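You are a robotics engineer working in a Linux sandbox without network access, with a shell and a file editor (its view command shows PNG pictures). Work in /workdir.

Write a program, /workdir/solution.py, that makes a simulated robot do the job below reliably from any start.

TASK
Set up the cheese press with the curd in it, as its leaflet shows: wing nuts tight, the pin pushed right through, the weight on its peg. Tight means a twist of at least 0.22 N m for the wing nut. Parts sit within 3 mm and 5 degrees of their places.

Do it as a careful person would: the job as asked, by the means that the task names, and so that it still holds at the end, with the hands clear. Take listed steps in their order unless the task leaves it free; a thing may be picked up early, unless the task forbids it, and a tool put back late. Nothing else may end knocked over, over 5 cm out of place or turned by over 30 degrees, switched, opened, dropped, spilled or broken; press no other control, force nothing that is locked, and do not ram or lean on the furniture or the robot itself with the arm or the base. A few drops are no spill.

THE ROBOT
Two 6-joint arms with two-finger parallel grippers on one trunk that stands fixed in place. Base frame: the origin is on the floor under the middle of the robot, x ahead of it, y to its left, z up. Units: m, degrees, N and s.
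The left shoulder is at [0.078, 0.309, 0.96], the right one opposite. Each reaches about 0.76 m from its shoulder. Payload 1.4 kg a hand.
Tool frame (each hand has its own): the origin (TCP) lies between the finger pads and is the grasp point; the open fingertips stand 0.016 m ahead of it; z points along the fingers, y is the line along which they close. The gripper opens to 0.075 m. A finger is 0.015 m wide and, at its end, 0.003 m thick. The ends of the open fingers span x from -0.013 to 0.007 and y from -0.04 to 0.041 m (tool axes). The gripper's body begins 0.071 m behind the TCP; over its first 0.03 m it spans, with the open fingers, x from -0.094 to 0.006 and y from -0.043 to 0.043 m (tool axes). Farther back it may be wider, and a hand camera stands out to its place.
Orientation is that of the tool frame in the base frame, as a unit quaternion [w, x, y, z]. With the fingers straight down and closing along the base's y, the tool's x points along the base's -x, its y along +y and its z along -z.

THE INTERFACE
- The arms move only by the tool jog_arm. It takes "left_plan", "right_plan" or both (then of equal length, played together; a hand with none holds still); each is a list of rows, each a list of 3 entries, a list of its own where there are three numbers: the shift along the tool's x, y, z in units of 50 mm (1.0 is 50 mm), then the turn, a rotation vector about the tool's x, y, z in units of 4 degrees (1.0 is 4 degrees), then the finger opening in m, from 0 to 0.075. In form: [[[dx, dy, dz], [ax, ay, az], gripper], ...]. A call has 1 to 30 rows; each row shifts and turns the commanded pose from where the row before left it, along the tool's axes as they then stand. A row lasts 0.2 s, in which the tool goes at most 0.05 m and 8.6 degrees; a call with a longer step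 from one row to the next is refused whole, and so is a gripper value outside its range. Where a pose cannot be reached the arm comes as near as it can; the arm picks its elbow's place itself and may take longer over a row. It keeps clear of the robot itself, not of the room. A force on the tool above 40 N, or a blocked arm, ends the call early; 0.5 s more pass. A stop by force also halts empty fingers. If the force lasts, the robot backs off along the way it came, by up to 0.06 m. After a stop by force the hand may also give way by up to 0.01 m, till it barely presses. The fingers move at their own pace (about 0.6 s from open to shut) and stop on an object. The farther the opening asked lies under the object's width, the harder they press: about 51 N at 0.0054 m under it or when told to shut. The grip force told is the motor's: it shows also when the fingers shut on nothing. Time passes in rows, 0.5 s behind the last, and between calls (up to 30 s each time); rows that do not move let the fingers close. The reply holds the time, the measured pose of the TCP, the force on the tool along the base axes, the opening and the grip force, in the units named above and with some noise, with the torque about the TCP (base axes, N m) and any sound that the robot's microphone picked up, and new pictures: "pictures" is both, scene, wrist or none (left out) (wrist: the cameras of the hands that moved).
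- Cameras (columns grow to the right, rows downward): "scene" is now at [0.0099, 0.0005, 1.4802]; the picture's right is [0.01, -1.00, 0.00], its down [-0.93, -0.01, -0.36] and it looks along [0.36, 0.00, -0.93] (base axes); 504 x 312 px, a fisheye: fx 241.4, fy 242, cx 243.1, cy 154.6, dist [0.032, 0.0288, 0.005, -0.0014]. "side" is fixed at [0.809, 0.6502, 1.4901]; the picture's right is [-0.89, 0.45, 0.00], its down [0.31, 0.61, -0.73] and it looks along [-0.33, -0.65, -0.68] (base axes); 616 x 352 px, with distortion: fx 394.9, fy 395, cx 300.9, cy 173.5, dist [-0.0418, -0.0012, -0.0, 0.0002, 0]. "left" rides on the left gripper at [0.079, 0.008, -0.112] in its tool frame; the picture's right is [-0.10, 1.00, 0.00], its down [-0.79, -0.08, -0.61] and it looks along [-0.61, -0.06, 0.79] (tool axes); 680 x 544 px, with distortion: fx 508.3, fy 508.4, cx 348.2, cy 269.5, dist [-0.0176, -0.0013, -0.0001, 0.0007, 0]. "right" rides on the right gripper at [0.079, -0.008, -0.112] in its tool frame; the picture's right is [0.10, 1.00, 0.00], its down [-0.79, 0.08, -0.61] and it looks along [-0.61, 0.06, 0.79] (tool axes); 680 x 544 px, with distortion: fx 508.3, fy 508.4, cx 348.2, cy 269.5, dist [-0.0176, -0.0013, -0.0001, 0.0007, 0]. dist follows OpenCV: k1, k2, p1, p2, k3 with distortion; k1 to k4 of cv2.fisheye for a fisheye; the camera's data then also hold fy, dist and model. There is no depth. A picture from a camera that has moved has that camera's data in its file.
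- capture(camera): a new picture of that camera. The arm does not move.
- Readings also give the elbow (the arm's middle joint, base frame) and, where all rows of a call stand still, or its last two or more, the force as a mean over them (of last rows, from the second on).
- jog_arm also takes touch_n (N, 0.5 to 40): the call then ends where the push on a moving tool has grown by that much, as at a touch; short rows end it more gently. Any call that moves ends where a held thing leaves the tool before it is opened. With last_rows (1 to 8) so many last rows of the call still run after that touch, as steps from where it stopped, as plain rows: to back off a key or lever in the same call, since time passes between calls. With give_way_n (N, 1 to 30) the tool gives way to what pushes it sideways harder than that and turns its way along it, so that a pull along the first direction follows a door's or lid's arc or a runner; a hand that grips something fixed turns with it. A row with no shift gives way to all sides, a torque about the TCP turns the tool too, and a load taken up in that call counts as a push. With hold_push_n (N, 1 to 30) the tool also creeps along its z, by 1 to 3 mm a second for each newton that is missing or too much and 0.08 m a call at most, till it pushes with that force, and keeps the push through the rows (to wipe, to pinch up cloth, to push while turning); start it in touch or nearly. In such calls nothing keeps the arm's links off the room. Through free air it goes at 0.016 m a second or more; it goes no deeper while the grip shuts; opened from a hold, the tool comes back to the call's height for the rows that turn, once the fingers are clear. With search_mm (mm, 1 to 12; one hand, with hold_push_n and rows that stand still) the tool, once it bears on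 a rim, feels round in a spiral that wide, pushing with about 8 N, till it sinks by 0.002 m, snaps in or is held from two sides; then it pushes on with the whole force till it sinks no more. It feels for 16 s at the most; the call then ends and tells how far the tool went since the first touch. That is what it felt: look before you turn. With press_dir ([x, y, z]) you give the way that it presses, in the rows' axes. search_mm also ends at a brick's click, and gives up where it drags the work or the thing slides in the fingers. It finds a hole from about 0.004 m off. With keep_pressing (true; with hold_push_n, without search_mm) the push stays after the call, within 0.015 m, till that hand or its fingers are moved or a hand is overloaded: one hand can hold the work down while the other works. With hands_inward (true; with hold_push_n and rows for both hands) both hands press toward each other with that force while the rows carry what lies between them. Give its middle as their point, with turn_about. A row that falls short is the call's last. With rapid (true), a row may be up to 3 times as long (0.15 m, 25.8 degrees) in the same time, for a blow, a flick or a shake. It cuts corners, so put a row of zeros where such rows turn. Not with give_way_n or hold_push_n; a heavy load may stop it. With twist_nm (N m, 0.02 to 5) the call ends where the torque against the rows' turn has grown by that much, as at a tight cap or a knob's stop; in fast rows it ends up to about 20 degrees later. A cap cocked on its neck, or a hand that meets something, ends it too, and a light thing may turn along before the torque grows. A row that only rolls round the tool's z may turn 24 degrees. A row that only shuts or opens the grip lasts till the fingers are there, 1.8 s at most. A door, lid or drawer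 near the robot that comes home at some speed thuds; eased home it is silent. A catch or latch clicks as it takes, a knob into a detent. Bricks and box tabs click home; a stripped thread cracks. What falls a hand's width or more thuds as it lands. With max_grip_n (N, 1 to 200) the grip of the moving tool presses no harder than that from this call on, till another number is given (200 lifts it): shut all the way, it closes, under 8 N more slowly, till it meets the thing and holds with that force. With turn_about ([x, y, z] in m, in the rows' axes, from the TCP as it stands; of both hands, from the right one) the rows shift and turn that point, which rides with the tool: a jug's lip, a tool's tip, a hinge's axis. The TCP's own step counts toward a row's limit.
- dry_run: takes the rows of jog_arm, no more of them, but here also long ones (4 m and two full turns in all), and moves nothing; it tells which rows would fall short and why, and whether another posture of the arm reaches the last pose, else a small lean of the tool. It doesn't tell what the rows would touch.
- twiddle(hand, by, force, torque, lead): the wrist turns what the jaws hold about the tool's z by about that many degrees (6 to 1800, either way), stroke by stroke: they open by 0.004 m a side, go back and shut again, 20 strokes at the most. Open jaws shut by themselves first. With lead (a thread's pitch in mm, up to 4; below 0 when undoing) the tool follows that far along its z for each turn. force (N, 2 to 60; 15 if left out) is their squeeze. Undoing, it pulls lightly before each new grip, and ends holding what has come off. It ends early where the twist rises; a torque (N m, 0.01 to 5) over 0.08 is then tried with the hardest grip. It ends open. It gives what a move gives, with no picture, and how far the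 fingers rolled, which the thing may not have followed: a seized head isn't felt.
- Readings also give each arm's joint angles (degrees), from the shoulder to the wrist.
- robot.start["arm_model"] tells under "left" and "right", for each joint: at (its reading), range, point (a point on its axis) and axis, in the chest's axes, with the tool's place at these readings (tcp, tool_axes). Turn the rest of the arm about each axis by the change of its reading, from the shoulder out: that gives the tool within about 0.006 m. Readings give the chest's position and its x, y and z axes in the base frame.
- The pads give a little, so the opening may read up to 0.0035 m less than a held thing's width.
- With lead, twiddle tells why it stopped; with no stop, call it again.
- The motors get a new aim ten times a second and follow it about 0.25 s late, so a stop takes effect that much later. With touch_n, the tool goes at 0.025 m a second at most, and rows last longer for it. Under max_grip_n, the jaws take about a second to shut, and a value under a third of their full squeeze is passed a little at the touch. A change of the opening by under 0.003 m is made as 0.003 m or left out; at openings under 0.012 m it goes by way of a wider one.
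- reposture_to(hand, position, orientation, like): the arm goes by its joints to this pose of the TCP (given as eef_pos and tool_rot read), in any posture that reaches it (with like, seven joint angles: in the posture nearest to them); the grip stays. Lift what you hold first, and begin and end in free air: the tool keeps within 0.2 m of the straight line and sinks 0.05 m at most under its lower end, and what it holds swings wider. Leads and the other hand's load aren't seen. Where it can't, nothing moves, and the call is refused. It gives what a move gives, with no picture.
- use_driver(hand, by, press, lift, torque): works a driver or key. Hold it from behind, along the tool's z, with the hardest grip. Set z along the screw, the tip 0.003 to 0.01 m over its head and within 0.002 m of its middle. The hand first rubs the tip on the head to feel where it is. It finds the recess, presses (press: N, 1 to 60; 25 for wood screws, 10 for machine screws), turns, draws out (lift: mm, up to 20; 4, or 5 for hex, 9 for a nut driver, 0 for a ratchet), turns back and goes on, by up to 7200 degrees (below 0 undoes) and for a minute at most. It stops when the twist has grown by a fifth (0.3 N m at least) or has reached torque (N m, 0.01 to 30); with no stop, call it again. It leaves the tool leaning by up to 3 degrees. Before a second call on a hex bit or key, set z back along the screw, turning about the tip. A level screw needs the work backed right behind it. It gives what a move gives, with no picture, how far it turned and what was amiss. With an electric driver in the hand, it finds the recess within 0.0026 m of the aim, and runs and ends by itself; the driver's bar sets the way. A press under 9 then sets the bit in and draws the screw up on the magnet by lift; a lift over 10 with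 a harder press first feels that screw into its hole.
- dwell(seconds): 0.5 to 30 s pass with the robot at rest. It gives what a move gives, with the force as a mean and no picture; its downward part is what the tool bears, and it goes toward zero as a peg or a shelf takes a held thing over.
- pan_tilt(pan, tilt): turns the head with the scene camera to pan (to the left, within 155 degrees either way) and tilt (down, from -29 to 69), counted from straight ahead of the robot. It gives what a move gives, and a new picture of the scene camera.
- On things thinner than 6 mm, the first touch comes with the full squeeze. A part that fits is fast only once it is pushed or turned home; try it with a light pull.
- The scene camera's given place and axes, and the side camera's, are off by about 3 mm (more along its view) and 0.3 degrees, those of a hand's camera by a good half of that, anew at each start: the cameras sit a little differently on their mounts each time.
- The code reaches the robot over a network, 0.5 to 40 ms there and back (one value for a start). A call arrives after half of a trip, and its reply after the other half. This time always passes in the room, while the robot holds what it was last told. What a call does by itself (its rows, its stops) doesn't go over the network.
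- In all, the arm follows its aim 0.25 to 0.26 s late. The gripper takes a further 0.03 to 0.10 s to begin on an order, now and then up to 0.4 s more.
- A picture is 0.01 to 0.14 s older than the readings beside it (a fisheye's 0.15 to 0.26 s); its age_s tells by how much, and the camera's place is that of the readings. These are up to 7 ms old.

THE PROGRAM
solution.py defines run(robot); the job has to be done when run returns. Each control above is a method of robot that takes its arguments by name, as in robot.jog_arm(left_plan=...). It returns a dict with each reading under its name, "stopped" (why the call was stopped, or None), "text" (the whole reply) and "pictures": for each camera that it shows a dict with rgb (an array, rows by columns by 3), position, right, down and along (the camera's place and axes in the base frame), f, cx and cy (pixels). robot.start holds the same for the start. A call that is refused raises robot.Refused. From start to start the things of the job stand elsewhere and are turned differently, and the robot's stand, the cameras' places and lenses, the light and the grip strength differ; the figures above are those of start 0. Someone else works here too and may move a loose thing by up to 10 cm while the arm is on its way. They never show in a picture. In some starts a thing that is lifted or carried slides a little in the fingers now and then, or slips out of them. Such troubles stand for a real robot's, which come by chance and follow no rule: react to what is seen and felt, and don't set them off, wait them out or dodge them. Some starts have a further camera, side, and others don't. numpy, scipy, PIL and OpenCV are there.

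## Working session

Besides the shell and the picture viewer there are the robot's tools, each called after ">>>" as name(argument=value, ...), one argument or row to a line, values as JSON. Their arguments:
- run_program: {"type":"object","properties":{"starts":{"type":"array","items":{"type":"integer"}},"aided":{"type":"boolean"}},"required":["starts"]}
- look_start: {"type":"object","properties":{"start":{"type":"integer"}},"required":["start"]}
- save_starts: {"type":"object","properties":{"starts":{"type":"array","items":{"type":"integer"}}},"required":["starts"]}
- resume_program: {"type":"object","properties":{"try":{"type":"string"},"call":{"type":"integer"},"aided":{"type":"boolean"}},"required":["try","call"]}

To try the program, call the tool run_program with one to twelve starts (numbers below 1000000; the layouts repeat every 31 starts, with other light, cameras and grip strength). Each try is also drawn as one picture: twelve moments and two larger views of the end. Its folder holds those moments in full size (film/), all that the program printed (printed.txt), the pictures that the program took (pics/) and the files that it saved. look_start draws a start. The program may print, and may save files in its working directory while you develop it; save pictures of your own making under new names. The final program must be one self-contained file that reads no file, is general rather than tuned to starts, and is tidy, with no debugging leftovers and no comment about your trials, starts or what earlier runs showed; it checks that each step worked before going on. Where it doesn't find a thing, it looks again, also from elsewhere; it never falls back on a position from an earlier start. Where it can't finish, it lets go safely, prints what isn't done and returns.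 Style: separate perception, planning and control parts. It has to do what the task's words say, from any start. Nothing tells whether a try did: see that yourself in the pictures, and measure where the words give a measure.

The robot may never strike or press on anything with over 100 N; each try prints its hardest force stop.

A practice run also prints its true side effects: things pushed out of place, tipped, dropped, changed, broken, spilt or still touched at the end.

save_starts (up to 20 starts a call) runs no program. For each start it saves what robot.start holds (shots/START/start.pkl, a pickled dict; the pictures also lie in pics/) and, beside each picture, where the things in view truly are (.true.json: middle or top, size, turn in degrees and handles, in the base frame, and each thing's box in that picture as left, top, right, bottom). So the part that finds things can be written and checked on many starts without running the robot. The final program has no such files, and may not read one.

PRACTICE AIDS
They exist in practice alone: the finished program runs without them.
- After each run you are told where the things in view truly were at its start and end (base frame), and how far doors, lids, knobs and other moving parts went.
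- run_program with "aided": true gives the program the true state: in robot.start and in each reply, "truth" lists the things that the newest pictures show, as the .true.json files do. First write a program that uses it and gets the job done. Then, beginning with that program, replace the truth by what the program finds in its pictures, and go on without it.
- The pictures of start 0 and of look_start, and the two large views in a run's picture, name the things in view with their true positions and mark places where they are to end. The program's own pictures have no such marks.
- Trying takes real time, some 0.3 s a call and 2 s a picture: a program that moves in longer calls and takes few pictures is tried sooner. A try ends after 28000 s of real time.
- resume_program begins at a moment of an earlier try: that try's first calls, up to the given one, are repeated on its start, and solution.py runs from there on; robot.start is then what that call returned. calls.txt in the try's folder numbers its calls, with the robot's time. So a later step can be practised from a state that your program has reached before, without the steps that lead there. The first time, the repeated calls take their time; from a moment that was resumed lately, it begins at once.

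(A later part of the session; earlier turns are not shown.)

```bash
cd /workdir; cat > tmp/dq.py <<'EOF'
import sys; sys.path.insert(0,'dev')
from xlib import *
np.set_printoptions(suppress=True,precision=2,linewidth=170)
V,X=pickle.load(open('tmp/ba.pkl','rb'))
st=pickle.load(open('shots/4/start.pkl','rb'))
K={h:Kin(st,h) for h in('left','right')}
for i,v in enumerate(V):
    if v['nin']<110: continue
    h=v['h']; k=K[h]; q=np.radians(v['r'][h+'_joint angles'])[k.J]
    p,R,pts,axs=k.fk(q,True)
    w=Rot.from_matrix(v['R']@v['cam'].R.T).as_rotvec(); dp=v['P']-v['cam'].p
    J=np.vstack([np.cross(axs,v['cam'].p-pts).T,axs.T])
    dq=np.degrees(np.linalg.solve(J,np.r_[dp,w]))
    qc=v['r'].get('qcmd')
    print(i,h[0],v['nin'],'dq',dq,'q',np.degrees(q).round(0),'lag',np.degrees(q-qc).round(1) if qc is not None else '')
EOF
python3 tmp/dq.py
```

```text
0 r 278 dq [-0.77  2.2  -3.69  1.87 -2.63  1.41] q [-12.  46.  67.  36.  85. -10.] lag [ 0.  -0.5  0.4  1.5  0.9 -0.7]
1 r 368 dq [-0.87  1.47 -2.09  0.44 -2.89  1.16] q [-1. 46. 70. 33. 89. -2.] lag [ 0.1  2.3 -1.4  1.2 -0.8 -0.8]
2 r 379 dq [-0.95  0.83 -0.84 -0.43 -2.76  1.  ] q [ 9. 46. 70. 34. 94.  7.] lag [ 0.   0.8  1.1 -0.3 -0.9 -0.9]
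3 r 278 dq [-1.24  1.03 -0.75 -0.85 -2.18  0.32] q [ -6.  19. 104.  44.  83.  28.] lag [ 0.4 -1.2  1.7  0.6  0.9 -1.3]
4 r 244 dq [-1.36  1.14 -1.08 -0.62 -2.57  1.42] q [  0.  18. 103.  45.  88. -33.] lag [-0.5  1.5 -0.1 -0.9 -0.6  1.2]
5 r 170 dq [-0.5   1.48 -1.85 -0.26 -1.67  1.85] q [-10.  35.  81.  63.  69. -56.] lag [ 0.3 -1.2  1.1 -0.8  1.1  0.9]
6 r 242 dq [-1.17  1.32 -1.45  0.51 -2.65  1.18] q [ -4.  20. 106.  42.  79. -56.] lag [-0.3  1.5 -1.1  1.2 -1.   0.8]
7 r 264 dq [-1.26  0.86 -0.94 -0.69 -2.19  0.68] q [ 0. 24. 92. 54. 81. -7.] lag [-0.5 -1.   1.2 -0.8 -0.6 -1.4]
8 r 126 dq [-0.48  1.64 -2.08  1.04 -1.9   1.83] q [-15.  21. 106.  45.  56. -74.] lag [ 0.4  1.8 -1.4  1.1  1.1  1.1]
10 r 184 dq [-1.66  0.06  0.73 -1.98 -1.92  0.1 ] q [ 18.  27.  91.  55. 109.  25.] lag [-0.7  1.4 -0.6  0.6 -1.1 -1.6]
11 r 305 dq [-0.99 -0.33  1.44 -2.52 -1.77  0.58] q [ 17.  53.  49.  71. 105.  32.] lag [ 0.4 -1.4  1.5 -1.3  0.7 -1.1]
12 r 184 dq [-0.48  1.46 -2.04  0.86 -1.73  2.  ] q [ -6.  41.  77.  55.  61. -58.] lag [ 0.4  1.9 -0.5  0.4  1.3  1.3]
13 r 213 dq [-0.96  0.92 -0.88 -0.09 -2.97  0.56] q [  8.  34.  84.  46.  84. -38.] lag [-0.   1.8 -1.2  1.1 -1.1 -1.5]
14 r 334 dq [-0.69  1.99 -3.05  0.65 -1.58  0.73] q [-5. 58. 43. 77. 68. 57.] lag [ 0.3 -1.   0.1 -0.   0.9 -1.2]
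15 r 186 dq [-1.04  2.9  -5.09  1.98 -2.13  1.46] q [12. 67. 24. 79. 80. 36.] lag [-0.1 -1.1 -0.2  0.4 -0.7  0.9]
16 r 122 dq [-0.46  0.8  -0.71  0.08 -1.74  1.88] q [ 10.  52.  54.  66.  72. -78.] lag [ 0.6  1.6 -0.1  0.1  0.9  1.6]
17 r 235 dq [-1.17  0.49 -0.14 -0.8  -1.72  0.47] q [11. 63. 30. 76. 80. 52.] lag [-0.6 -1.6  1.2 -1.  -0.8 -1.2]
18 r 155 dq [-1.23  1.28 -1.55  0.71 -2.08  1.49] q [14. 51. 60. 55. 82. 18.] lag [-0.4  2.2 -1.2  1.1 -0.6  1.2]
36 r 156 dq [-1.09 -0.88  2.5  -2.3  -1.65  0.56] q [32. 34. 62. 71. 81. 20.] lag [-0.6 -1.3  1.3 -1.1 -0.6 -1.4]
37 r 327 dq [-1.13 -4.72 10.37 -6.55 -1.9   0.46] q [ 48.  53.  36.  74. 122.  47.] lag [-0.2 -2.   2.3 -0.9 -1.  -0.8]
38 r 284 dq [-0.82 -1.55  4.1  -3.03 -1.7   1.46] q [ 36.  49.  38.  72. 101.   7.] lag [ 0.1  1.3 -0.1  0.1  1.   1.4]
41 l 148 dq [-0.26  0.58 -1.23  2.22 -1.21 -1.07] q [12. 31. 87. 38. 97. 32.] lag [-0.1 -0.9  1.7  0.5 -0.9 -0.9]
42 l 146 dq [ 0.02 -0.52  1.14  0.09 -0.84 -0.2 ] q [  1.  61.  28.  81.  75. -27.] lag [ 0.2 -2.   1.6 -1.2  0.9  1.1]
44 l 114 dq [-0.3   1.03 -1.91  2.67 -1.2  -1.08] q [ 17.  38.  79.  44. 104.   4.] lag [-0.4  2.  -1.1  1.4 -1.1 -1.3]
53 l 132 dq [ 0.58 -0.44  0.57  0.31 -0.52  0.46] q [ -5.  14. 111.  43.  63. -66.] lag [ 0.3  1.2 -0.8  1.3  1.4  0.4]
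54 l 154 dq [ 0.5  -1.05  1.27 -0.85 -0.81  0.5 ] q [-15.  18. 108.  48.  51. -65.] lag [ 0.3 -1.2  1.  -0.9  1.4 -0.7]
55 l 122 dq [ 0.06 -0.04 -0.11  0.57 -1.54 -0.74] q [  6.  18. 100.  49.  78. -34.] lag [-0.2 -1.3  1.6 -1.1 -1.3 -1.6]
61 l 165 dq [-0.07  0.65 -0.6   0.89 -0.32 -0.2 ] q [ 30.   2. 111.  37.  79. -36.] lag [ 0.  -0.5 -0.4  0.9  1.1  1.5]
62 l 221 dq [ 0.17  0.65 -0.86  0.7  -0.24 -0.77] q [ 29.  13.  96.  47.  76. -26.] lag [ 0.5 -1.2  1.5 -1.4  1.  -1. ]
63 l 222 dq [-0.07  0.99 -1.48  1.75 -0.79 -1.47] q [29. 32. 71. 47. 86. 19.] lag [ 0.3 -0.9  0.5  0.8 -1.  -1.5]
64 l 219 dq [ 0.04  1.16 -1.88  1.64 -0.52 -0.29] q [28. 35. 59. 59. 86. -5.] lag [ 0.5 -1.6  1.1 -1.2 -0.1  1.2]
65 l 129 dq [-0.49  2.26 -3.65  2.27 -1.21 -1.22] q [48. 36. 60. 79. 95. 15.] lag [-0.  -1.8 -0.2 -1.  -1.1 -1.2]
67 l 231 dq [ 0.23  0.5  -0.64  1.68 -0.4  -0.47] q [ 13.   1. 110.  46.  86.  10.] lag 
68 l 159 dq [ 0.48 -0.63  0.66 -0.21 -0.49  0.8 ] q [-10.   8. 103.  56.  64. -35.] lag 
69 l 220 dq [ 0.92  0.2  -0.26  1.09 -0.8   0.  ] q [  6. -18. 127.  48.  86.  -7.] lag 
70 l 222 dq [-0.21  1.31 -2.23  2.66 -1.3  -0.93] q [ 22.  25.  80.  60. 111.  77.] lag 
75 l 178 dq [ 0.2   0.25 -0.42  1.42 -1.12 -0.9 ] q [  5.   9. 101.  50.  86. -25.] lag 
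79 l 163 dq [ 1.11  0.19 -0.44  1.49 -0.57  1.06] q [  4.  -7. 118.  51.  99. -13.] lag 
80 l 221 dq [-0.29  1.13 -1.1   1.43 -1.1  -1.63] q [ 42.  -1. 115.  45. 108.  59.] lag 
83 l 110 dq [-0.67  1.58 -1.83  1.56 -1.05 -0.72] q [51. 15. 94. 64. 94. 18.] lag 
85 l 118 dq [ 0.62  0.84 -0.79  0.79 -0.63  0.44] q [ 23.   0. 106.  64.  89. -26.] lag 
86 l 162 dq [-0.05  1.21 -0.7   0.73 -0.62 -0.73] q [ 45. -11. 124.  39.  90. -21.] lag 
87 l 147 dq [ 0.53  1.12 -1.67  2.02 -1.09 -0.35] q [ 21.   7. 101.  61. 109.  71.] lag 
89 l 111 dq [ 0.75  0.41 -0.45  1.17 -1.28 -0.09] q [  2.   4. 103.  65.  95. -13.] lag 
90 l 147 dq [-1.03  1.69 -1.81  1.36 -1.22 -1.91] q [ 73.  16.  91.  69. 116.  83.] lag 
91 l 129 dq [-0.2  -1.06  1.82 -0.16 -0.92  0.01] q [-25.  41.  54.  79.  75. -30.] lag 
92 l 170 dq [-0.08  0.84 -0.82  0.78 -0.75 -0.44] q [ 29.   8.  94.  65.  75. -25.] lag 
```

```bash
cd /workdir; cat > tmp/fit.py <<'EOF'
import sys; sys.path.insert(0,'dev')
from xlib import *
from scipy.optimize import least_squares
np.set_printoptions(suppress=True,precision=2,linewidth=170)
V,X=pickle.load(open('tmp/ba.pkl','rb'))
st=pickle.load(open('shots/4/start.pkl','rb'))
K={h:Kin(st,h) for h in('left','right')}
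D=[]
for i,v in enumerate(V):
    if v['nin']<100 or 'qcmd' not in v['r']: continue
    h=v['h']; k=K[h]; q=np.radians(v['r'][h+'_joint angles'])[k.J]
    p,R,pts,axs=k.fk(q,True)
    w=Rot.from_matrix(v['R']@v['cam'].R.T).as_rotvec(); dp=v['P']-v['cam'].p
    J=np.vstack([np.cross(axs,v['cam'].p-pts).T,axs.T])
    # gravity torque
    ms=[(1,(pts[1]+pts[2])/2,1.3),(2,(pts[2]+pts[3])/2,1.0),(3,(pts[3]+pts[4])/2,0.45),(4,pts[5],0.4),(5,p+R@[-0.035,0,-0.1],0.7)]
    tau=np.array([sum(np.cross(c-pts[j],[0,0,-9.81*m])@axs[j] for l,c,m in ms if l>=j) for j in range(6)])
    D.append((i,h,J,np.r_[dp,w],tau,np.degrees(q-v['r']['qcmd']),v['cam'].p,R,p))
def res(x,show=False):
    out=[]
    for i,h,J,y,tau,lag,cp,R,p in D:
        a=0 if h=='left' else 1
        off=x[a*6:a*6+6]; cam=x[12+a*6:18+a*6]; bl=x[24+a*6:30+a*6]; sag=x[36:42]; g=x[42:49]; bl2=x[49:55]
        s=np.clip(lag/np.array([0.3,1,1,0.7,0.7,0.8]),-1,1)
        dq=np.radians(off+bl*s+sag*tau+bl2*np.tanh(tau/0.1))
        m=J@dq+np.r_[R@cam[:3]/1000,R@np.radians(cam[3:])]
        c=cp-[0.45,0,0.8]
        m=m+np.r_[g[:3]/1000+np.cross(np.radians(g[3:6]),c)+g[6]/100*c,np.radians(g[3:6])]
        e=y-m; e[:3]+=np.cross(e[3:],p-cp)
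        e=np.r_[e[:3]*1000,np.degrees(e[3:])]
        if show: print(i,h[0],e,tau)
        out.append(e/[0.5,0.5,0.5,0.15,0.15,0.15])
    pri=np.r_[[2]*12,[1.7]*3,[0.17]*3,[1.7]*3,[0.17]*3,[0.5]*12,[0.1,0.3,0.3,1,1,1],[5]*3,[1]*3,2,[0.001,0.001,0.001,0.5,0.5,0.5]]
    return np.r_[np.ravel(out),x/pri]
x=least_squares(res,np.zeros(55),loss='soft_l1').x
r=res(x,True)
for n,a,b in (('offL',0,6),('offR',6,12),('camL',12,18),('camR',18,24),('blL',24,30),('blR',30,36),('sag',36,42),('gauge',42,49),('bl2',49,55)): print(n,x[a:b])
EOF
python3 tmp/fit.py
```

```text
0 r [-0.36  0.02  0.08  0.3   0.39 -0.09] [ 0.   11.78  5.8   0.8   0.04  0.  ]
1 r [ 0.43  0.11  0.07  0.18 -0.09 -0.14] [ 0.   11.73  5.74  0.8   0.01 -0.  ]
2 r [-0.32  0.73  0.28  0.17 -0.03 -0.11] [ 0.   11.76  5.75  0.8  -0.03  0.  ]
3 r [ 0.33 -0.21 -0.41  0.09 -0.19  0.06] [ 0.    7.89  5.2   0.4   0.1  -0.01]
4 r [ 0.22 -0.11  0.52  0.    0.08  0.08] [ 0.    7.77  5.25  0.41 -0.01  0.01]
5 r [ 0.16 -0.42 -0.68 -0.21 -0.01  0.  ] [ 0.    9.79  5.03  0.07  0.16 -0.01]
6 r [-0.39  0.07  0.24  0.01  0.25  0.46] [0.   7.91 5.13 0.41 0.06 0.01]
7 r [ 0.15 -0.03  0.86 -0.17 -0.11 -0.02] [ 0.    8.6   5.28  0.31  0.09 -0.01]
8 r [ 0.21 -0.    0.05  0.02  0.19 -0.13] [ 0.    7.91  4.91  0.27  0.28 -0.  ]
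10 r [ 0.18 -0.75 -0.26 -0.15 -0.09  0.03] [ 0.    8.89  5.14  0.22 -0.17  0.01]
11 r [ 0.11 -0.1  -0.54  0.24 -0.16 -0.07] [ 0.   11.88  5.3   0.23 -0.12  0.01]
12 r [-0.34 -0.37 -0.13 -0.1   0.06 -0.23] [ 0.   10.63  5.17  0.25  0.24 -0.01]
13 r [ 0.08  1.33 -0.06  0.44 -0.03  0.4 ] [ 0.   10.02  5.37  0.46  0.03  0.01]
14 r [ 0.33  0.65  0.24  0.15 -0.07  0.16] [ 0.   12.2   5.19  0.12  0.27 -0.01]
15 r [ 0.99  0.19  0.69  0.13 -0.01  0.14] [ 0.   12.88  5.26  0.33  0.14 -0.02]
16 r [-0.15  0.2  -0.13  0.1  -0.11  0.01] [ 0.   11.87  5.36  0.29  0.13  0.  ]
17 r [-0.59 -0.7  -0.01 -0.21 -0.06  0.22] [ 0.   12.71  5.32  0.34  0.15 -0.02]
18 r [-0.38 -0.57  0.05 -0.19  0.45  0.01] [ 0.   11.89  5.47  0.43  0.1  -0.01]
30 r [-0.03  0.83 -0.58 -0.09 -0.03 -0.06] [ 0.    6.31  5.01  0.32  0.03 -0.01]
31 r [-0.37  0.16  0.67  0.01  0.08 -0.22] [ 0.    7.8   4.94  0.12  0.04 -0.  ]
36 r [-0.01  0.11 -0.47 -0.03 -0.36  0.14] [ 0.   10.01  5.4   0.37  0.11 -0.01]
37 r [-0.93 -2.4  -0.96 -0.17  0.18 -0.21] [ 0.   11.99  5.39  0.49 -0.26  0.01]
38 r [ 0.55 -0.15  0.15  0.02 -0.12  0.08] [ 0.   11.65  5.42  0.56 -0.1   0.01]
41 l [-0.    0.81  0.44 -0.02  0.14  0.01] [ 0.    9.8   5.56  0.65 -0.04 -0.01]
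42 l [ 0.07 -1.18 -0.62  0.04  0.02 -0.13] [ 0.   12.45  5.2   0.29  0.13 -0.01]
44 l [ 0.15  0.02  0.36  0.17  0.07 -0.17] [ 0.   10.53  5.47  0.53 -0.13  0.01]
53 l [-0.    0.5  -0.17  0.16  0.03  0.05] [0.   7.06 5.12 0.38 0.21 0.  ]
54 l [-0.12 -0.05  0.63  0.06  0.2   0.37] [ 0.    7.47  4.93  0.22  0.32 -0.01]
55 l [ 0.03  0.18  0.09 -0.06 -0.09 -0.19] [ 0.    7.86  5.3   0.39  0.09 -0.  ]
61 l [ 0.32  0.92 -0.29 -0.4   0.02 -0.07] [0.   6.12 5.81 0.81 0.07 0.01]
62 l [-0.4  -0.04  0.03 -0.25  0.05  0.12] [ 0.    7.6   5.7   0.65  0.1  -0.  ]
63 l [ 0.2   0.05 -0.57  0.01 -0.16 -0.06] [ 0.   10.21  5.87  0.8   0.05 -0.01]
64 l [ 0.14 -0.81 -0.06 -0.05 -0.05  0.09] [ 0.   10.43  5.73  0.73  0.03 -0.  ]
65 l [-0.5  -0.17  0.3  -0.07  0.06  0.02] [ 0.   10.07  5.19  0.16 -0.04  0.  ]
offL [-1.33 -0.04 -0.01  1.21 -1.19 -1.91]
offR [ 0.07 -0.01  0.52 -0.97 -1.95  2.52]
camL [-0.36 -0.56 -1.07  0.14 -0.1   0.02]
camR [-1.67 -0.42  2.15 -0.21 -0.2   0.02]
blL [0.21 0.04 0.04 0.22 0.4  0.4 ]
blR [0.19 0.06 0.04 0.2  0.21 0.43]
sag [ 0.    0.05 -0.06  0.47  0.79  0.13]
gauge [ 5.02 -9.86  2.22 -0.23 -0.9   0.24 -0.27]
bl2 [ 0.   -0.    0.    0.6  -0.04  0.44]
```

```bash
cd /workdir
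cat > tmp/crop.py <<'EOF'
import sys; sys.path.insert(0,'dev')
from xlib import *
V,X=pickle.load(open('tmp/ba.pkl','rb'))
def crops(P,half,n=4,size=330,minel=None):
    out=[]
    c=[]
    for i,v in enumerate(V):
        cam=v['cam']; cam=Cam.__new__(Cam); cam.__dict__=dict(v['cam'].__dict__); cam.p=v['P']+[-0.005,0.008,0]; cam.R=v['R']
        uv=cam.proj(P); d=(np.array(P)-cam.p)@cam.R[:,2]
        r=half*508/d
        if d>0 and r*0.6<uv[0]<680-r*0.6 and r*0.6<uv[1]<544-r and (uv[1]<200 or 240<uv[0]<470 and uv[1]<380): c.append((d,i,uv,r))
    c.sort(key=lambda x:x[0])
    for d,i,uv,r in c[:n]:
        s=size/(2*r); A=np.array([[-s,0,size/2+s*uv[0]],[0,-s,size/2+s*uv[1]]])
        im=cv2.warpAffine(V[i]['cam'].rgb[...,::-1],A,(size,size),flags=cv2.INTER_CUBIC); cv2.putText(im,str(i),(3,15),0,0.5,(0,255,255),1); out.append(im)
    while len(out)<n: out.append(np.zeros((size,size,3),np.uint8))
    return np.hstack(out)
if __name__=='__main__':
  cv2.imwrite('tmp/a.png',np.vstack([crops([0.39,-0.197,0.759],0.028,5),crops([0.424,-0.271,0.759],0.028,5),crops([0.297,-0.233,0.758],0.035,5),crops([0.44,-0.008,0.88],0.03,5),crops([0.581,0.387,0.76],0.06,5)]))
EOF
python3 tmp/crop.py
```

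```text
(no output)
```

View /workdir/tmp/a.png

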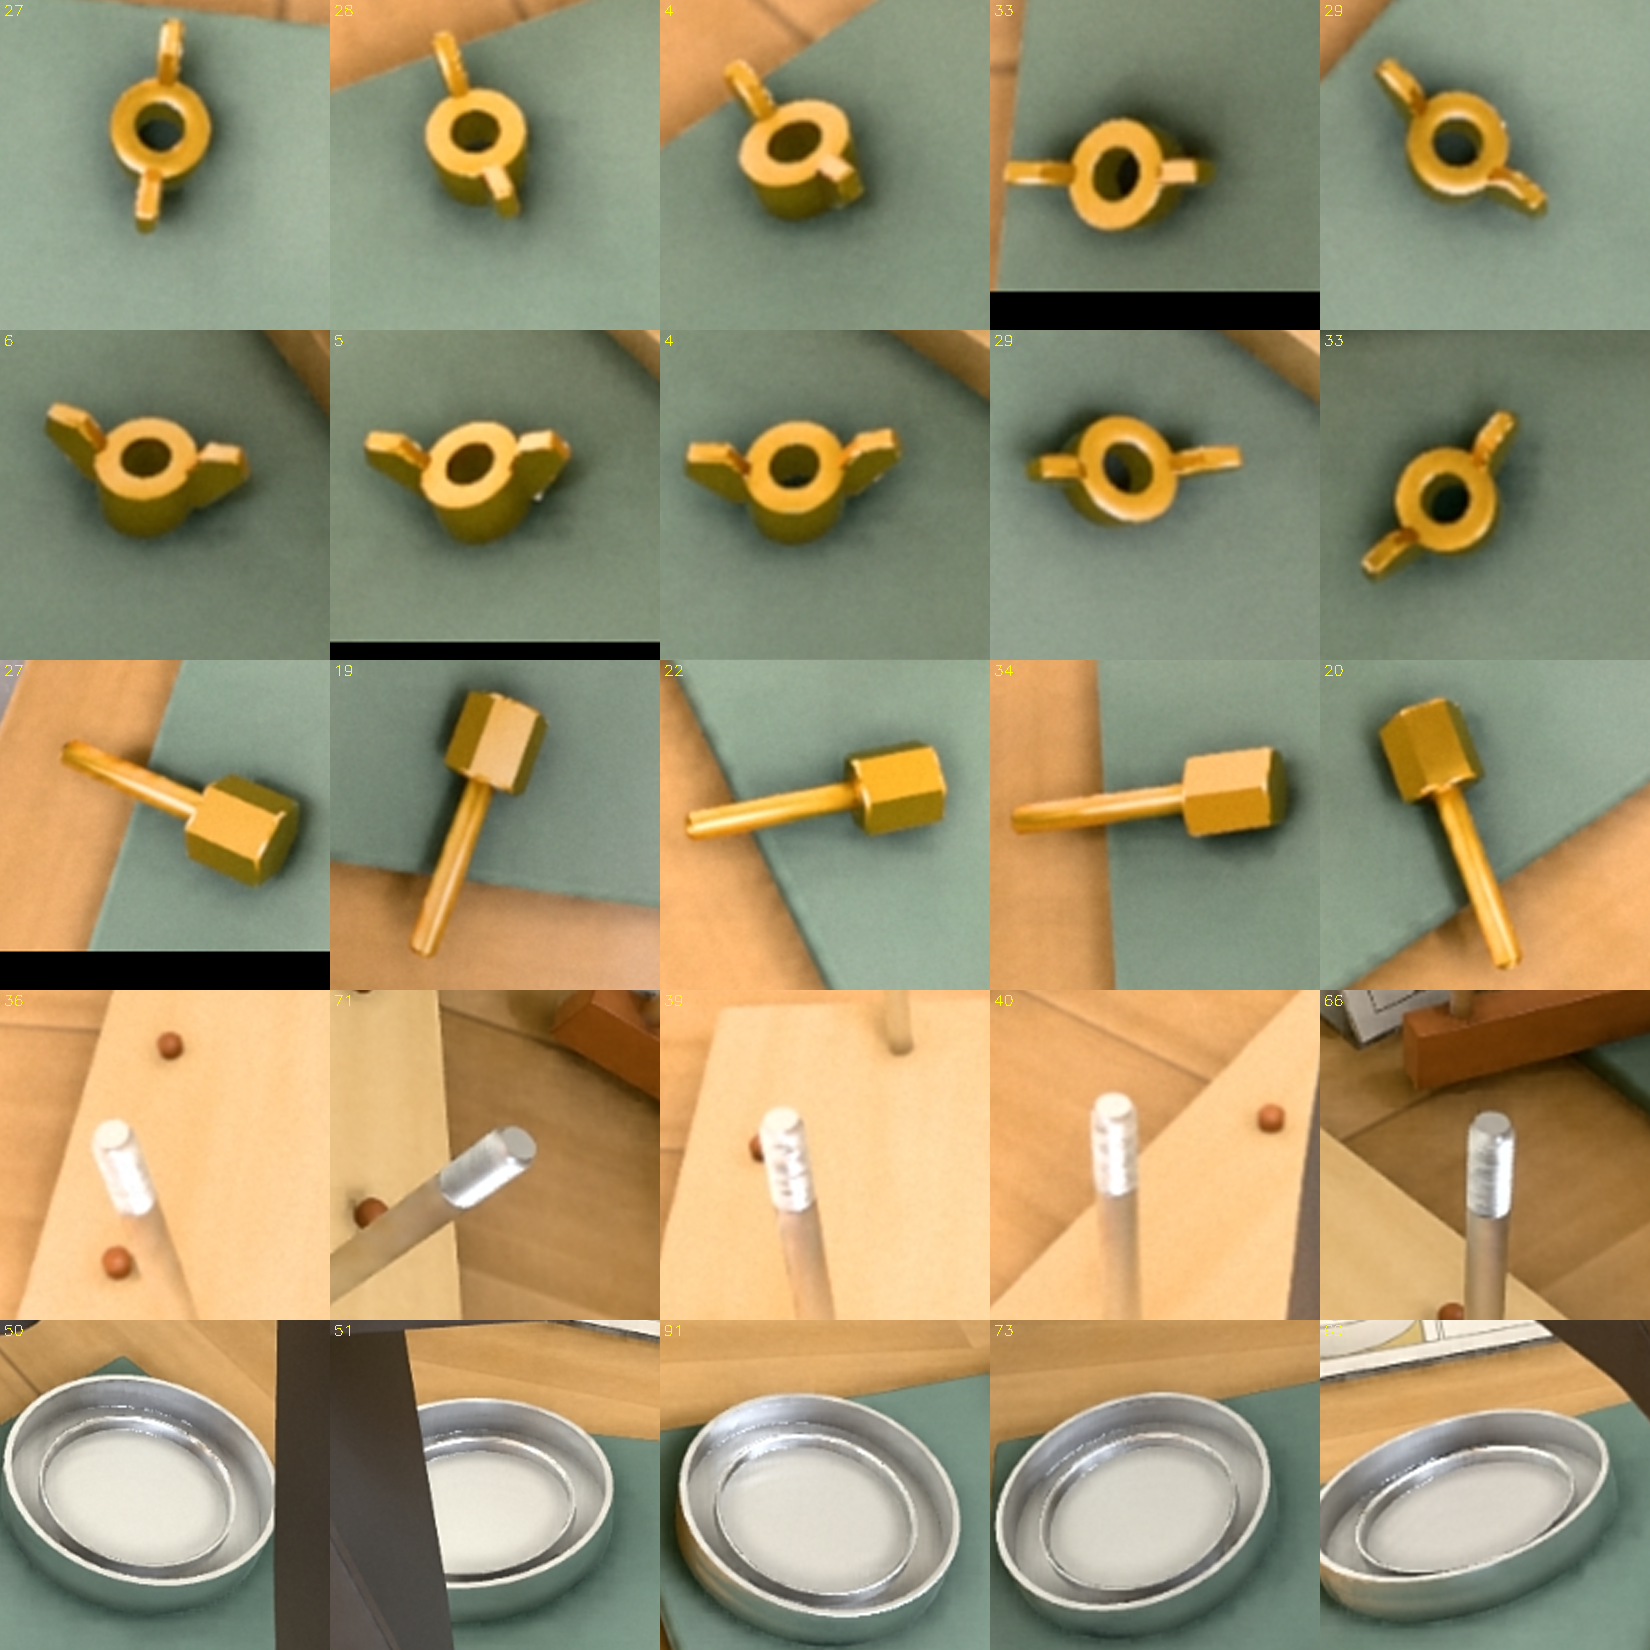

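```bash
cd /workdir; cp dev/xlib.py solution.py; cat >> solution.py <<'EOF'
def run(robot):
    x=Y(robot)
    h='left'; k=x.k[h]
    q0=x.solve(h,[0.45,0.15,0.95],ori(-10,25))
    x.goq(h,q0)
    out=[]
    def step(q,still=0):
        r=x.goq(h,q,still=still); qm=k.ik(*x.pose(h),q)[0]
        out.append((r['t'],np.degrees(q-q0),np.degrees(qm-q0),r[h+'_wrist_force'],r[h+'_wrist_torque']))
    seq=list(np.arange(0,3.01,0.3))+list(np.arange(2.7,-3.01,-0.3))+list(np.arange(-2.7,0.01,0.3))+[0,0,0]
    for d in (np.array([1,0,0,0,0,0]),np.array([0,1,-1,0,0,0]),np.array([0,0,0,1,1,1])):
        for a in seq: step(q0+np.radians(a*d))
    for a in (5,0,-5,0,2,0,-2,0):
        for i in range(3): step(q0+np.radians(a*np.array([1,1,-1,1,1,1])))
    r=robot.dwell(seconds=5); x.rec(r); print(r['text'])
    step(q0)
    pickle.dump(out,open('out.pkl','wb'))
EOF
```

```text
(no output)
```

>>> run_program(
  starts=[4],
)

```text
start 4: the program ran to its end; ended at 125 s after 159 calls; force stops 0; side effects: none; picture: runs/007_start4/film.png
truly, at the start (base frame, m): cheese press base middle [0.49, -0.005, 0.817], turned -176.0 degrees; whey dish middle [0.581, 0.387, 0.759], turned -115.0 degrees; cheese mould middle [0.597, 0.222, 0.776], turned 178.0 degrees; cheese curd middle [0.362, 0.333, 0.77], turned 171.0 degrees; round follower middle [0.478, 0.298, 0.763], turned 4.0 degrees; press pillar middle [0.464, 0.22, 0.796], turned 134.0 degrees; press pillar middle [0.37, 0.244, 0.796], turned 19.0 degrees; press bridge middle [0.48, -0.3, 0.78], turned -90.0 degrees; press plunger middle [0.33, 0.22, 0.769], turned 5.0 degrees; press lever middle [0.559, -0.222, 0.769], turned 73.0 degrees; pivot pin middle [0.297, -0.233, 0.758], turned 77.0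 degrees; iron weight middle [0.296, -0.445, 0.76], turned 89.0 degrees; wing nut middle [0.39, -0.197, 0.759], turned 88.0 degrees; wing nut middle [0.424, -0.271, 0.759], turned -47.0 degrees; lever board middle [0.445, -0.3, 0.745], turned -90.0 degrees; curd board middle [0.491, 0.306, 0.753], turned -82.0 degrees
truly, at the end (base frame, m): cheese press base middle [0.49, -0.005, 0.817], turned -176.0 degrees; whey dish middle [0.581, 0.387, 0.759], turned -115.0 degrees; cheese mould middle [0.597, 0.222, 0.776], turned 178.0 degrees; cheese curd middle [0.362, 0.333, 0.77], turned 171.0 degrees; round follower middle [0.478, 0.298, 0.763], turned 4.0 degrees; press pillar middle [0.464, 0.22, 0.796], turned 134.0 degrees; press pillar middle [0.37, 0.244, 0.796], turned 19.0 degrees; press bridge middle [0.48, -0.3, 0.78], turned -90.0 degrees; press plunger middle [0.33, 0.22, 0.769], turned 5.0 degrees; press lever middle [0.559, -0.222, 0.769], turned 73.0 degrees; pivot pin middle [0.297, -0.233, 0.758], turned 77.0 degrees; iron weight middle [0.296, -0.445, 0.76], turned 89.0 degrees; wing nut middle [0.39, -0.197, 0.759], turned 88.0 degrees; wing nut middle [0.424, -0.271, 0.759], turned -47.0 degrees; curd board middle [0.491, 0.306, 0.753], turned -82.0 degrees; lever board middle [0.445, -0.3, 0.745], turned -90.0 degrees
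6 -0.98] dq [ 0.2 -1.4  2.2 -1.5 -0.8 -0.5] F [-5.2, 2.8, -2.3] None 
 left t 109.6 err [-4.7 -1.7 -0.4] [-0.78 -0.46 -0.98] dq [ 0.2 -1.4  2.2 -1.5 -0.8 -0.5] F [-5.5, 1.7, -2.4] None 
 left t 110.4 err [-1.1 -1.7  0.9] [-1.04 -0.76 -1.19] dq [ 0.  -1.2  1.7 -1.7 -1.  -0.9] F [-5.8, 3.0, -1.8] None 
 left t 111.1 err [-2.6 -0.3  0.4] [-0.56 -0.56 -0.62] dq [ 0.  -1.2  1.7 -1.2 -0.5 -0.5] F [-5.6, 4.1, -2.5] None 
 left t 111.8 err [-2.6 -0.3  0.4] [-0.56 -0.56 -0.62] dq [ 0.  -1.2  1.7 -1.2 -0.5 -0.5] F [-6.4, 2.5, -3.3] None 
 left t 112.6 err [-2.9 -2.2 -3.7] [0.84 0.73 0.66] dq [ 0.7  0.7 -0.3  0.7  1.   1. ] F [1.1, -1.6, -0.2] None 
 left t 113.3 err [-2.8 -2.1 -3.6] [0.76 0.71 0.51] dq [ 0.7  0.7 -0.3  0.7  0.9  0.9] F [2.2, -2.3, 0.5] None 
 left t 114.1 err [-2.8 -2.1 -3.6] [0.76 0.71 0.51] dq [ 0.7  0.7 -0.3  0.7  0.9  0.9] F [1.2, -2.3, 0.4] None 
 left t 114.8 err [-2.1  0.5 -9.6] [1.34 1.98 1.2 ] dq [ 0.4  1.8 -0.7  1.3  1.2  1.2] F [5.3, -2.5, 2.4] None 
 left t 115.5 err [-0.7 -0.4 -7.6] [0.92 1.43 0.77] dq [ 0.3  1.6 -0.7  0.9  0.8  0.9] F [5.4, -3.4, 1.7] None 
 left t 116.3 err [-0.7 -0.4 -7.6] [0.81 1.44 0.74] dq [ 0.3  1.6 -0.7  0.9  0.8  0.9] F [5.7, -3.2, 1.3] None 
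 left t 117.0 err [-0.8  2.2 -3. ] [-0.56  0.1  -0.71] dq [-0.5 -0.3  1.2 -1.  -0.9 -0.8] F [-3.6, 2.3, -3.4] None 
 left t 117.7 err [-0.7  1.5 -2.9] [-0.58  0.11 -0.59] dq [-0.5 -0.3  1.2 -1.  -0.9 -0.7] F [-3.5, 1.6, -2.9] None 
 left t 118.5 err [-0.7  1.5 -2.9] [-0.58  0.11 -0.59] dq [-0.5 -0.3  1.2 -1.  -0.9 -0.7] F [-5.3, 3.1, -2.1] None 
t: 124.0
left_eef_pos: [0.4493, 0.1515, 0.9471]
left_tool_rot: [0.215, 0.089, 0.972, -0.025]
left_wrist_force: [-4.4, 2.6, -2.9]
left_mean force: [-4.42, 2.62, -2.5]
left_wrist_torque: [-0.02, -0.07, -0.08]
left_finger_gap: 0.0749
left_gripper_force: 0.1
left_joint angles: [21.4, 18.7, 0.0, 91.1, 45.5, 94.1, 10.1]
left_elbow: [0.157, 0.2619, 1.2099]
right_eef_pos: [0.3126, -0.1103, 0.9661]
right_tool_rot: [-0.003, -0.007, 1.0, 0.005]
right_wrist_force: [0.4, 0.1, 0.5]
right_mean force: [0.04, 0.02, 0.03]
right_wrist_torque: [-0.04, -0.01, 0.01]
right_finger_gap: 0.0749
right_gripper_force: 0.1
right_joint angles: [32.4, 17.7, 0.0, 87.4, 75.0, 89.3, 31.6]
right_elbow: [0.145, -0.2462, 1.2121]
chest position: [0.0, -0.0, 0.9599]
chest axes: [[1.0, 0.0, 0.0], [0.0, 1.0, 0.0], [0.0, 0.0, 1.0]]
head pan, tilt: [3.9, 65.4]
 left t 124.7 err [-0.7  1.5 -2.9] [-0.58  0.11 -0.59] dq [-0.5 -0.3  1.2 -1.  -0.9 -0.7] F [-4.3, 3.8, -2.7] None
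```

```bash
cd /workdir; python3 -c "import matplotlib; print(matplotlib.__version__)"; python3 -c "import numba"; which gcc g++ cc clang; pip list 2>/dev/null | head -30; python3 -c "
import pickle,numpy as np
np.set_printoptions(suppress=True,precision=2,linewidth=170)
o=pickle.load(open('runs/007_start4/out.pkl','rb'))
for a,j in ((0,[0]),(44,[1,2]),(88,[3,4,5])):
  for jj in j:
    print('joint',jj); print(' '.join('%.1f>%.2f'%(c[jj],m[jj]) for t,c,m,f,tq in o[a:a+44]))
for t,c,m,f,tq in o[132:]: print(t,c[0].round(1),m-c,f)
"
```

```text
joint 0
0.0>-0.21 0.3>-0.01 0.6>0.21 0.9>0.52 1.2>0.57 1.5>1.00 1.8>1.29 2.1>1.59 2.4>1.86 2.7>2.20 3.0>2.41 2.7>2.41 2.4>2.33 2.1>2.14 1.8>2.08 1.5>1.97 1.2>1.60 0.9>1.26 0.6>1.00 0.3>0.68 0.0>0.42 -0.3>0.12 -0.6>-0.10 -0.9>-0.45 -1.2>-0.73 -1.5>-1.12 -1.8>-1.29 -2.1>-1.72 -2.4>-2.00 -2.7>-2.21 -3.0>-2.42 -2.7>-2.39 -2.4>-2.24 -2.1>-2.02 -1.8>-2.02 -1.5>-2.01 -1.2>-1.85 -0.9>-1.36 -0.6>-1.02 -0.3>-0.83 -0.0>-0.56 0.0>-0.51 0.0>-0.51 0.0>-0.51
joint 1
0.0>-0.96 0.3>-0.96 0.6>-0.62 0.9>-0.36 1.2>0.19 1.5>0.34 1.8>0.82 2.1>1.05 2.4>1.19 2.7>1.41 3.0>1.67 2.7>1.74 2.4>1.71 2.1>1.72 1.8>1.71 1.5>1.70 1.2>1.71 0.9>1.71 0.6>1.71 0.3>1.58 0.0>1.42 -0.3>1.54 -0.6>1.21 -0.9>0.74 -1.2>0.40 -1.5>0.31 -1.8>-0.15 -2.1>-0.42 -2.4>-0.73 -2.7>-1.08 -3.0>-1.23 -2.7>-1.23 -2.4>-1.20 -2.1>-1.20 -1.8>-1.20 -1.5>-1.20 -1.2>-1.17 -0.9>-1.17 -0.6>-1.13 -0.3>-1.11 -0.0>-1.14 0.0>-1.09 0.0>-1.09 0.0>-1.09
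joint 2
0.0>0.71 -0.3>0.73 -0.6>0.55 -0.9>0.24 -1.2>-0.31 -1.5>-0.43 -1.8>-0.91 -2.1>-1.09 -2.4>-1.34 -2.7>-1.46 -3.0>-1.59 -2.7>-1.71 -2.4>-1.69 -2.1>-1.73 -1.8>-1.71 -1.5>-1.75 -1.2>-1.84 -0.9>-1.84 -0.6>-1.86 -0.3>-1.34 0.0>-0.70 0.3>-0.67 0.6>-0.63 0.9>0.18 1.2>0.31 1.5>0.39 1.8>0.87 2.1>1.07 2.4>1.46 2.7>1.79 3.0>1.81 2.7>1.81 2.4>1.80 2.1>1.82 1.8>1.82 1.5>1.84 1.2>1.85 0.9>1.84 0.6>1.77 0.3>1.52 0.0>1.21 0.0>1.12 0.0>1.12 0.0>1.12
joint 3
0.0>0.65 0.3>0.56 0.6>0.60 0.9>0.62 1.2>0.53 1.5>0.64 1.8>1.17 2.1>1.09 2.4>1.61 2.7>1.79 3.0>2.02 2.7>2.14 2.4>2.12 2.1>2.07 1.8>2.09 1.5>2.05 1.2>2.06 0.9>1.89 0.6>1.75 0.3>1.84 0.0>1.36 -0.3>0.93 -0.6>0.60 -0.9>0.10 -1.2>0.16 -1.5>-0.44 -1.8>-0.98 -2.1>-0.84 -2.4>-1.46 -2.7>-1.39 -3.0>-1.73 -2.7>-1.99 -2.4>-1.99 -2.1>-1.99 -1.8>-1.91 -1.5>-1.93 -1.2>-1.94 -0.9>-1.96 -0.6>-1.52 -0.3>-0.98 0.0>-1.11 0.0>-1.06 0.0>-1.06 0.0>-1.06
joint 4
0.0>-0.52 0.3>-0.55 0.6>-0.42 0.9>-0.38 1.2>0.30 1.5>0.61 1.8>0.93 2.1>1.36 2.4>1.37 2.7>1.75 3.0>1.83 2.7>2.08 2.4>2.08 2.1>1.96 1.8>1.96 1.5>1.83 1.2>1.84 0.9>1.49 0.6>1.42 0.3>0.92 0.0>0.74 -0.3>0.39 -0.6>0.07 -0.9>-0.09 -1.2>-0.68 -1.5>-0.80 -1.8>-1.04 -2.1>-1.22 -2.4>-1.47 -2.7>-1.88 -3.0>-2.38 -2.7>-2.26 -2.4>-2.27 -2.1>-2.28 -1.8>-2.13 -1.5>-2.14 -1.2>-2.18 -0.9>-1.77 -0.6>-1.56 -0.3>-1.31 0.0>-0.78 0.0>-0.64 0.0>-0.64 0.0>-0.64
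joint 5
0.0>-0.43 0.3>-0.35 0.6>-0.24 0.9>-0.05 1.2>0.17 1.5>0.59 1.8>0.96 2.1>1.23 2.4>1.46 2.7>1.63 3.0>1.87 2.7>1.97 2.4>1.97 2.1>1.96 1.8>1.96 1.5>1.86 1.2>1.88 0.9>1.81 0.6>1.82 0.3>1.36 0.0>1.12 -0.3>0.56 -0.6>0.28 -0.9>0.06 -1.2>-0.40 -1.5>-0.59 -1.8>-0.70 -2.1>-1.37 -2.4>-1.50 -2.7>-1.71 -3.0>-2.07 -2.7>-1.93 -2.4>-1.95 -2.1>-1.96 -1.8>-1.84 -1.5>-1.85 -1.2>-1.93 -0.9>-1.84 -0.6>-1.50 -0.3>-1.38 -0.0>-0.82 0.0>-0.72 0.0>-0.72 0.0>-0.72
101.4 5.0 [-0.08 -1.24  1.8  -2.38 -1.68 -1.56] [-6.2, 2.8, -2.7]
102.2 5.0 [-0.06 -1.19  1.61 -1.41 -1.13 -0.99] [-6.4, 3.7, -2.1]
102.9 5.0 [-0.06 -1.19  1.61 -1.41 -1.13 -0.99] [-5.4, 3.3, -1.8]
103.7 0.0 [ 0.02  1.65 -0.65  1.3   0.95  0.92] [5.4, -3.1, 1.4]
104.5 0.0 [ 0.01  1.67 -0.73  1.12  0.59  0.62] [5.0, -2.3, 1.5]
105.2 0.0 [ 0.01  1.67 -0.73  1.12  0.59  0.62] [5.1, -2.2, 1.2]
106.0 -5.0 [ 0.51  0.99 -0.22  1.54  1.87  1.58] [4.3, -1.0, 2.5]
106.7 -5.0 [ 0.38  0.91 -0.33  0.6   0.88  1.07] [4.9, -2.4, 1.5]
107.4 -5.0 [ 0.38  0.91 -0.33  0.6   0.88  1.07] [4.7, -1.6, 2.0]
108.2 0.0 [ 0.14 -1.59  2.18 -2.37 -1.44 -1.17] [-4.5, 1.7, -2.4]
108.9 0.0 [ 0.18 -1.49  2.24 -1.52 -0.84 -0.5 ] [-5.2, 2.8, -2.3]
109.6 0.0 [ 0.18 -1.49  2.24 -1.52 -0.84 -0.5 ] [-5.5, 1.7, -2.4]
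110.4 2.0 [-0.07 -1.18  1.65 -1.68 -1.09 -0.91] [-5.8, 3.0, -1.8]
111.1 2.0 [ 0.03 -1.22  1.74 -1.3  -0.49 -0.43] [-5.6, 4.1, -2.5]
111.8 2.0 [ 0.03 -1.22  1.74 -1.3  -0.49 -0.43] [-6.4, 2.5, -3.3]
112.6 0.0 [ 0.73  0.61 -0.2   0.69  1.03  1.07] [1.1, -1.6, -0.2]
113.3 0.0 [ 0.67  0.56 -0.16  0.62  0.87  0.91] [2.2, -2.3, 0.5]
114.1 0.0 [ 0.67  0.56 -0.16  0.62  0.87  0.91] [1.2, -2.3, 0.4]
114.8 -2.0 [ 0.39  1.82 -0.82  1.39  1.2   1.19] [5.3, -2.5, 2.4]
115.5 -2.0 [ 0.33  1.53 -0.73  0.9   0.81  0.82] [5.4, -3.4, 1.7]
116.3 -2.0 [ 0.28  1.5  -0.69  0.86  0.68  0.8 ] [5.7, -3.2, 1.3]
117.0 0.0 [-0.56 -0.41  1.26 -1.03 -1.03 -0.92] [-3.6, 2.3, -3.4]
117.7 0.0 [-0.47 -0.34  1.13 -0.97 -0.97 -0.73] [-3.5, 1.6, -2.9]
118.5 0.0 [-0.47 -0.34  1.13 -0.97 -0.97 -0.73] [-5.3, 3.1, -2.1]
124.7 0.0 [-0.47 -0.34  1.13 -0.97 -0.97 -0.73] [-4.3, 3.8, -2.7]Traceback (most recent call last):
  File "<string>", line 1, in <module>
    import matplotlib; print(matplotlib.__version__)
    ^^^^^^^^^^^^^^^^^
ModuleNotFoundError: No module named 'matplotlib'
Traceback (most recent call last):
  File "<string>", line 1, in <module>
    import numba
ModuleNotFoundError: No module named 'numba'
which: no gcc in (/usr/local/sbin:/usr/local/bin:/usr/sbin:/usr/bin:/sbin:/bin)
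which: no g++ in (/usr/local/sbin:/usr/local/bin:/usr/sbin:/usr/bin:/sbin:/bin)
which: no cc in (/usr/local/sbin:/usr/local/bin:/usr/sbin:/usr/bin:/sbin:/bin)
which: no clang in (/usr/local/sbin:/usr/local/bin:/usr/sbin:/usr/bin:/sbin:/bin)
```

```bash
cd /workdir
python3 - <<'EOF'
import sys; sys.path.insert(0,'dev')
from xlib import *
np.set_printoptions(suppress=True,precision=3,linewidth=170)
st=pickle.load(open('shots/4/start.pkl','rb'))
k=Kin(st,'left'); A=[];B=[]
for tag,r in pickle.load(open('runs/006_start4/log.pkl','rb')):
    if r.get('hand')=='left':
        q=np.radians(r['left_joint angles'])[k.J]; p,R,pts,axs=k.fk(q,True)
        J=np.vstack([np.cross(axs,p-pts).T,axs.T]); B.append(J.T@np.r_[r['left_wrist_force'],r['left_wrist_torque']]); A.append(q-r['qcmd'])
A=np.array(A);B=np.array(B)
for j in range(6):
    c=np.polyfit(A[:,j],B[:,j],1); print(j,c,np.std(B[:,j]-np.polyval(c,A[:,j])),np.std(B[:,j]))
EOF
sed -i 's/^        print(tag,h,/        if VERB: print(tag,h,/; s/^DOWN=/VERB=False\nDOWN=/' dev/xlib.py
cp dev/xlib.py solution.py; cat >> solution.py <<'EOF'
def run(robot):
    x=Y(robot)
    b=[t for t in robot.start['truth'] if t['name']=='cheese press base'][0]
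    a=np.radians(b['yaw']); u=np.array([np.cos(a),np.sin(a),0])
    rod=np.array(b['centre'])+0.045*u; rod[2]=0.79
    h='left'
    x.goto('right',[0.22,-0.33,0.97],ori(0,10))
    R=ori(-38,35)
    def show(tag,r):
        t=[t for t in r.get('truth',[]) if t['name']=='cheese press base']
        print(tag,r[h+'_eef_pos'],r.get(h+'_mean force'),r[h+'_finger_gap'],r[h+'_gripper_force'],r['stopped'],[(q['centre'],q['yaw'],q['tilt']) for q in t])
    x.goto(h,rod-R[:,2]*0.12+[0,0,0.06],R)
    x.goto(h,rod-R[:,2]*0.08,R)
    show('at',x.go(h,rod,R,still=2))
    show('shut',x.go(h,rod,R,g=0,still=4,pictures='both'))
    for i in range(1,5):
        show('pull',x.go(h,rod+[-0.03*i,0.01*i,0],R,still=2,step=0.006,pictures='scene' if i%2==0 else 'none'))
    for i in range(1,4):
        show('lift',x.go(h,rod+[-0.11,0.04,0.015*i],R,still=2,step=0.006,pictures='scene' if i==3 else 'none'))
    x.go(h,rod+[-0.11,0.04,0],R,still=2,step=0.006)
    x.go(h,rod+[-0.11,0.04,0],R,still=4,g=0.075)
    show('off',x.go(h,rod+[-0.11,0.04,0]-R[:,2]*0.1,R,pictures='both'))
EOF
```

```text
0 [34.074  0.012] 0.44671285470357436 0.48732120588032024
1 [-19.031   0.22 ] 0.5277445442005125 0.6964922140415141
2 [95.309 -0.425] 0.8108603178690957 1.830363059836838
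3 [-54.686   0.183] 1.0294662505440753 1.418647965267604
4 [ 3.728 -0.069] 0.1074573536251813 0.12847236188001118
5 [1.716 0.032] 0.15267240747587735 0.15624353890492668
```

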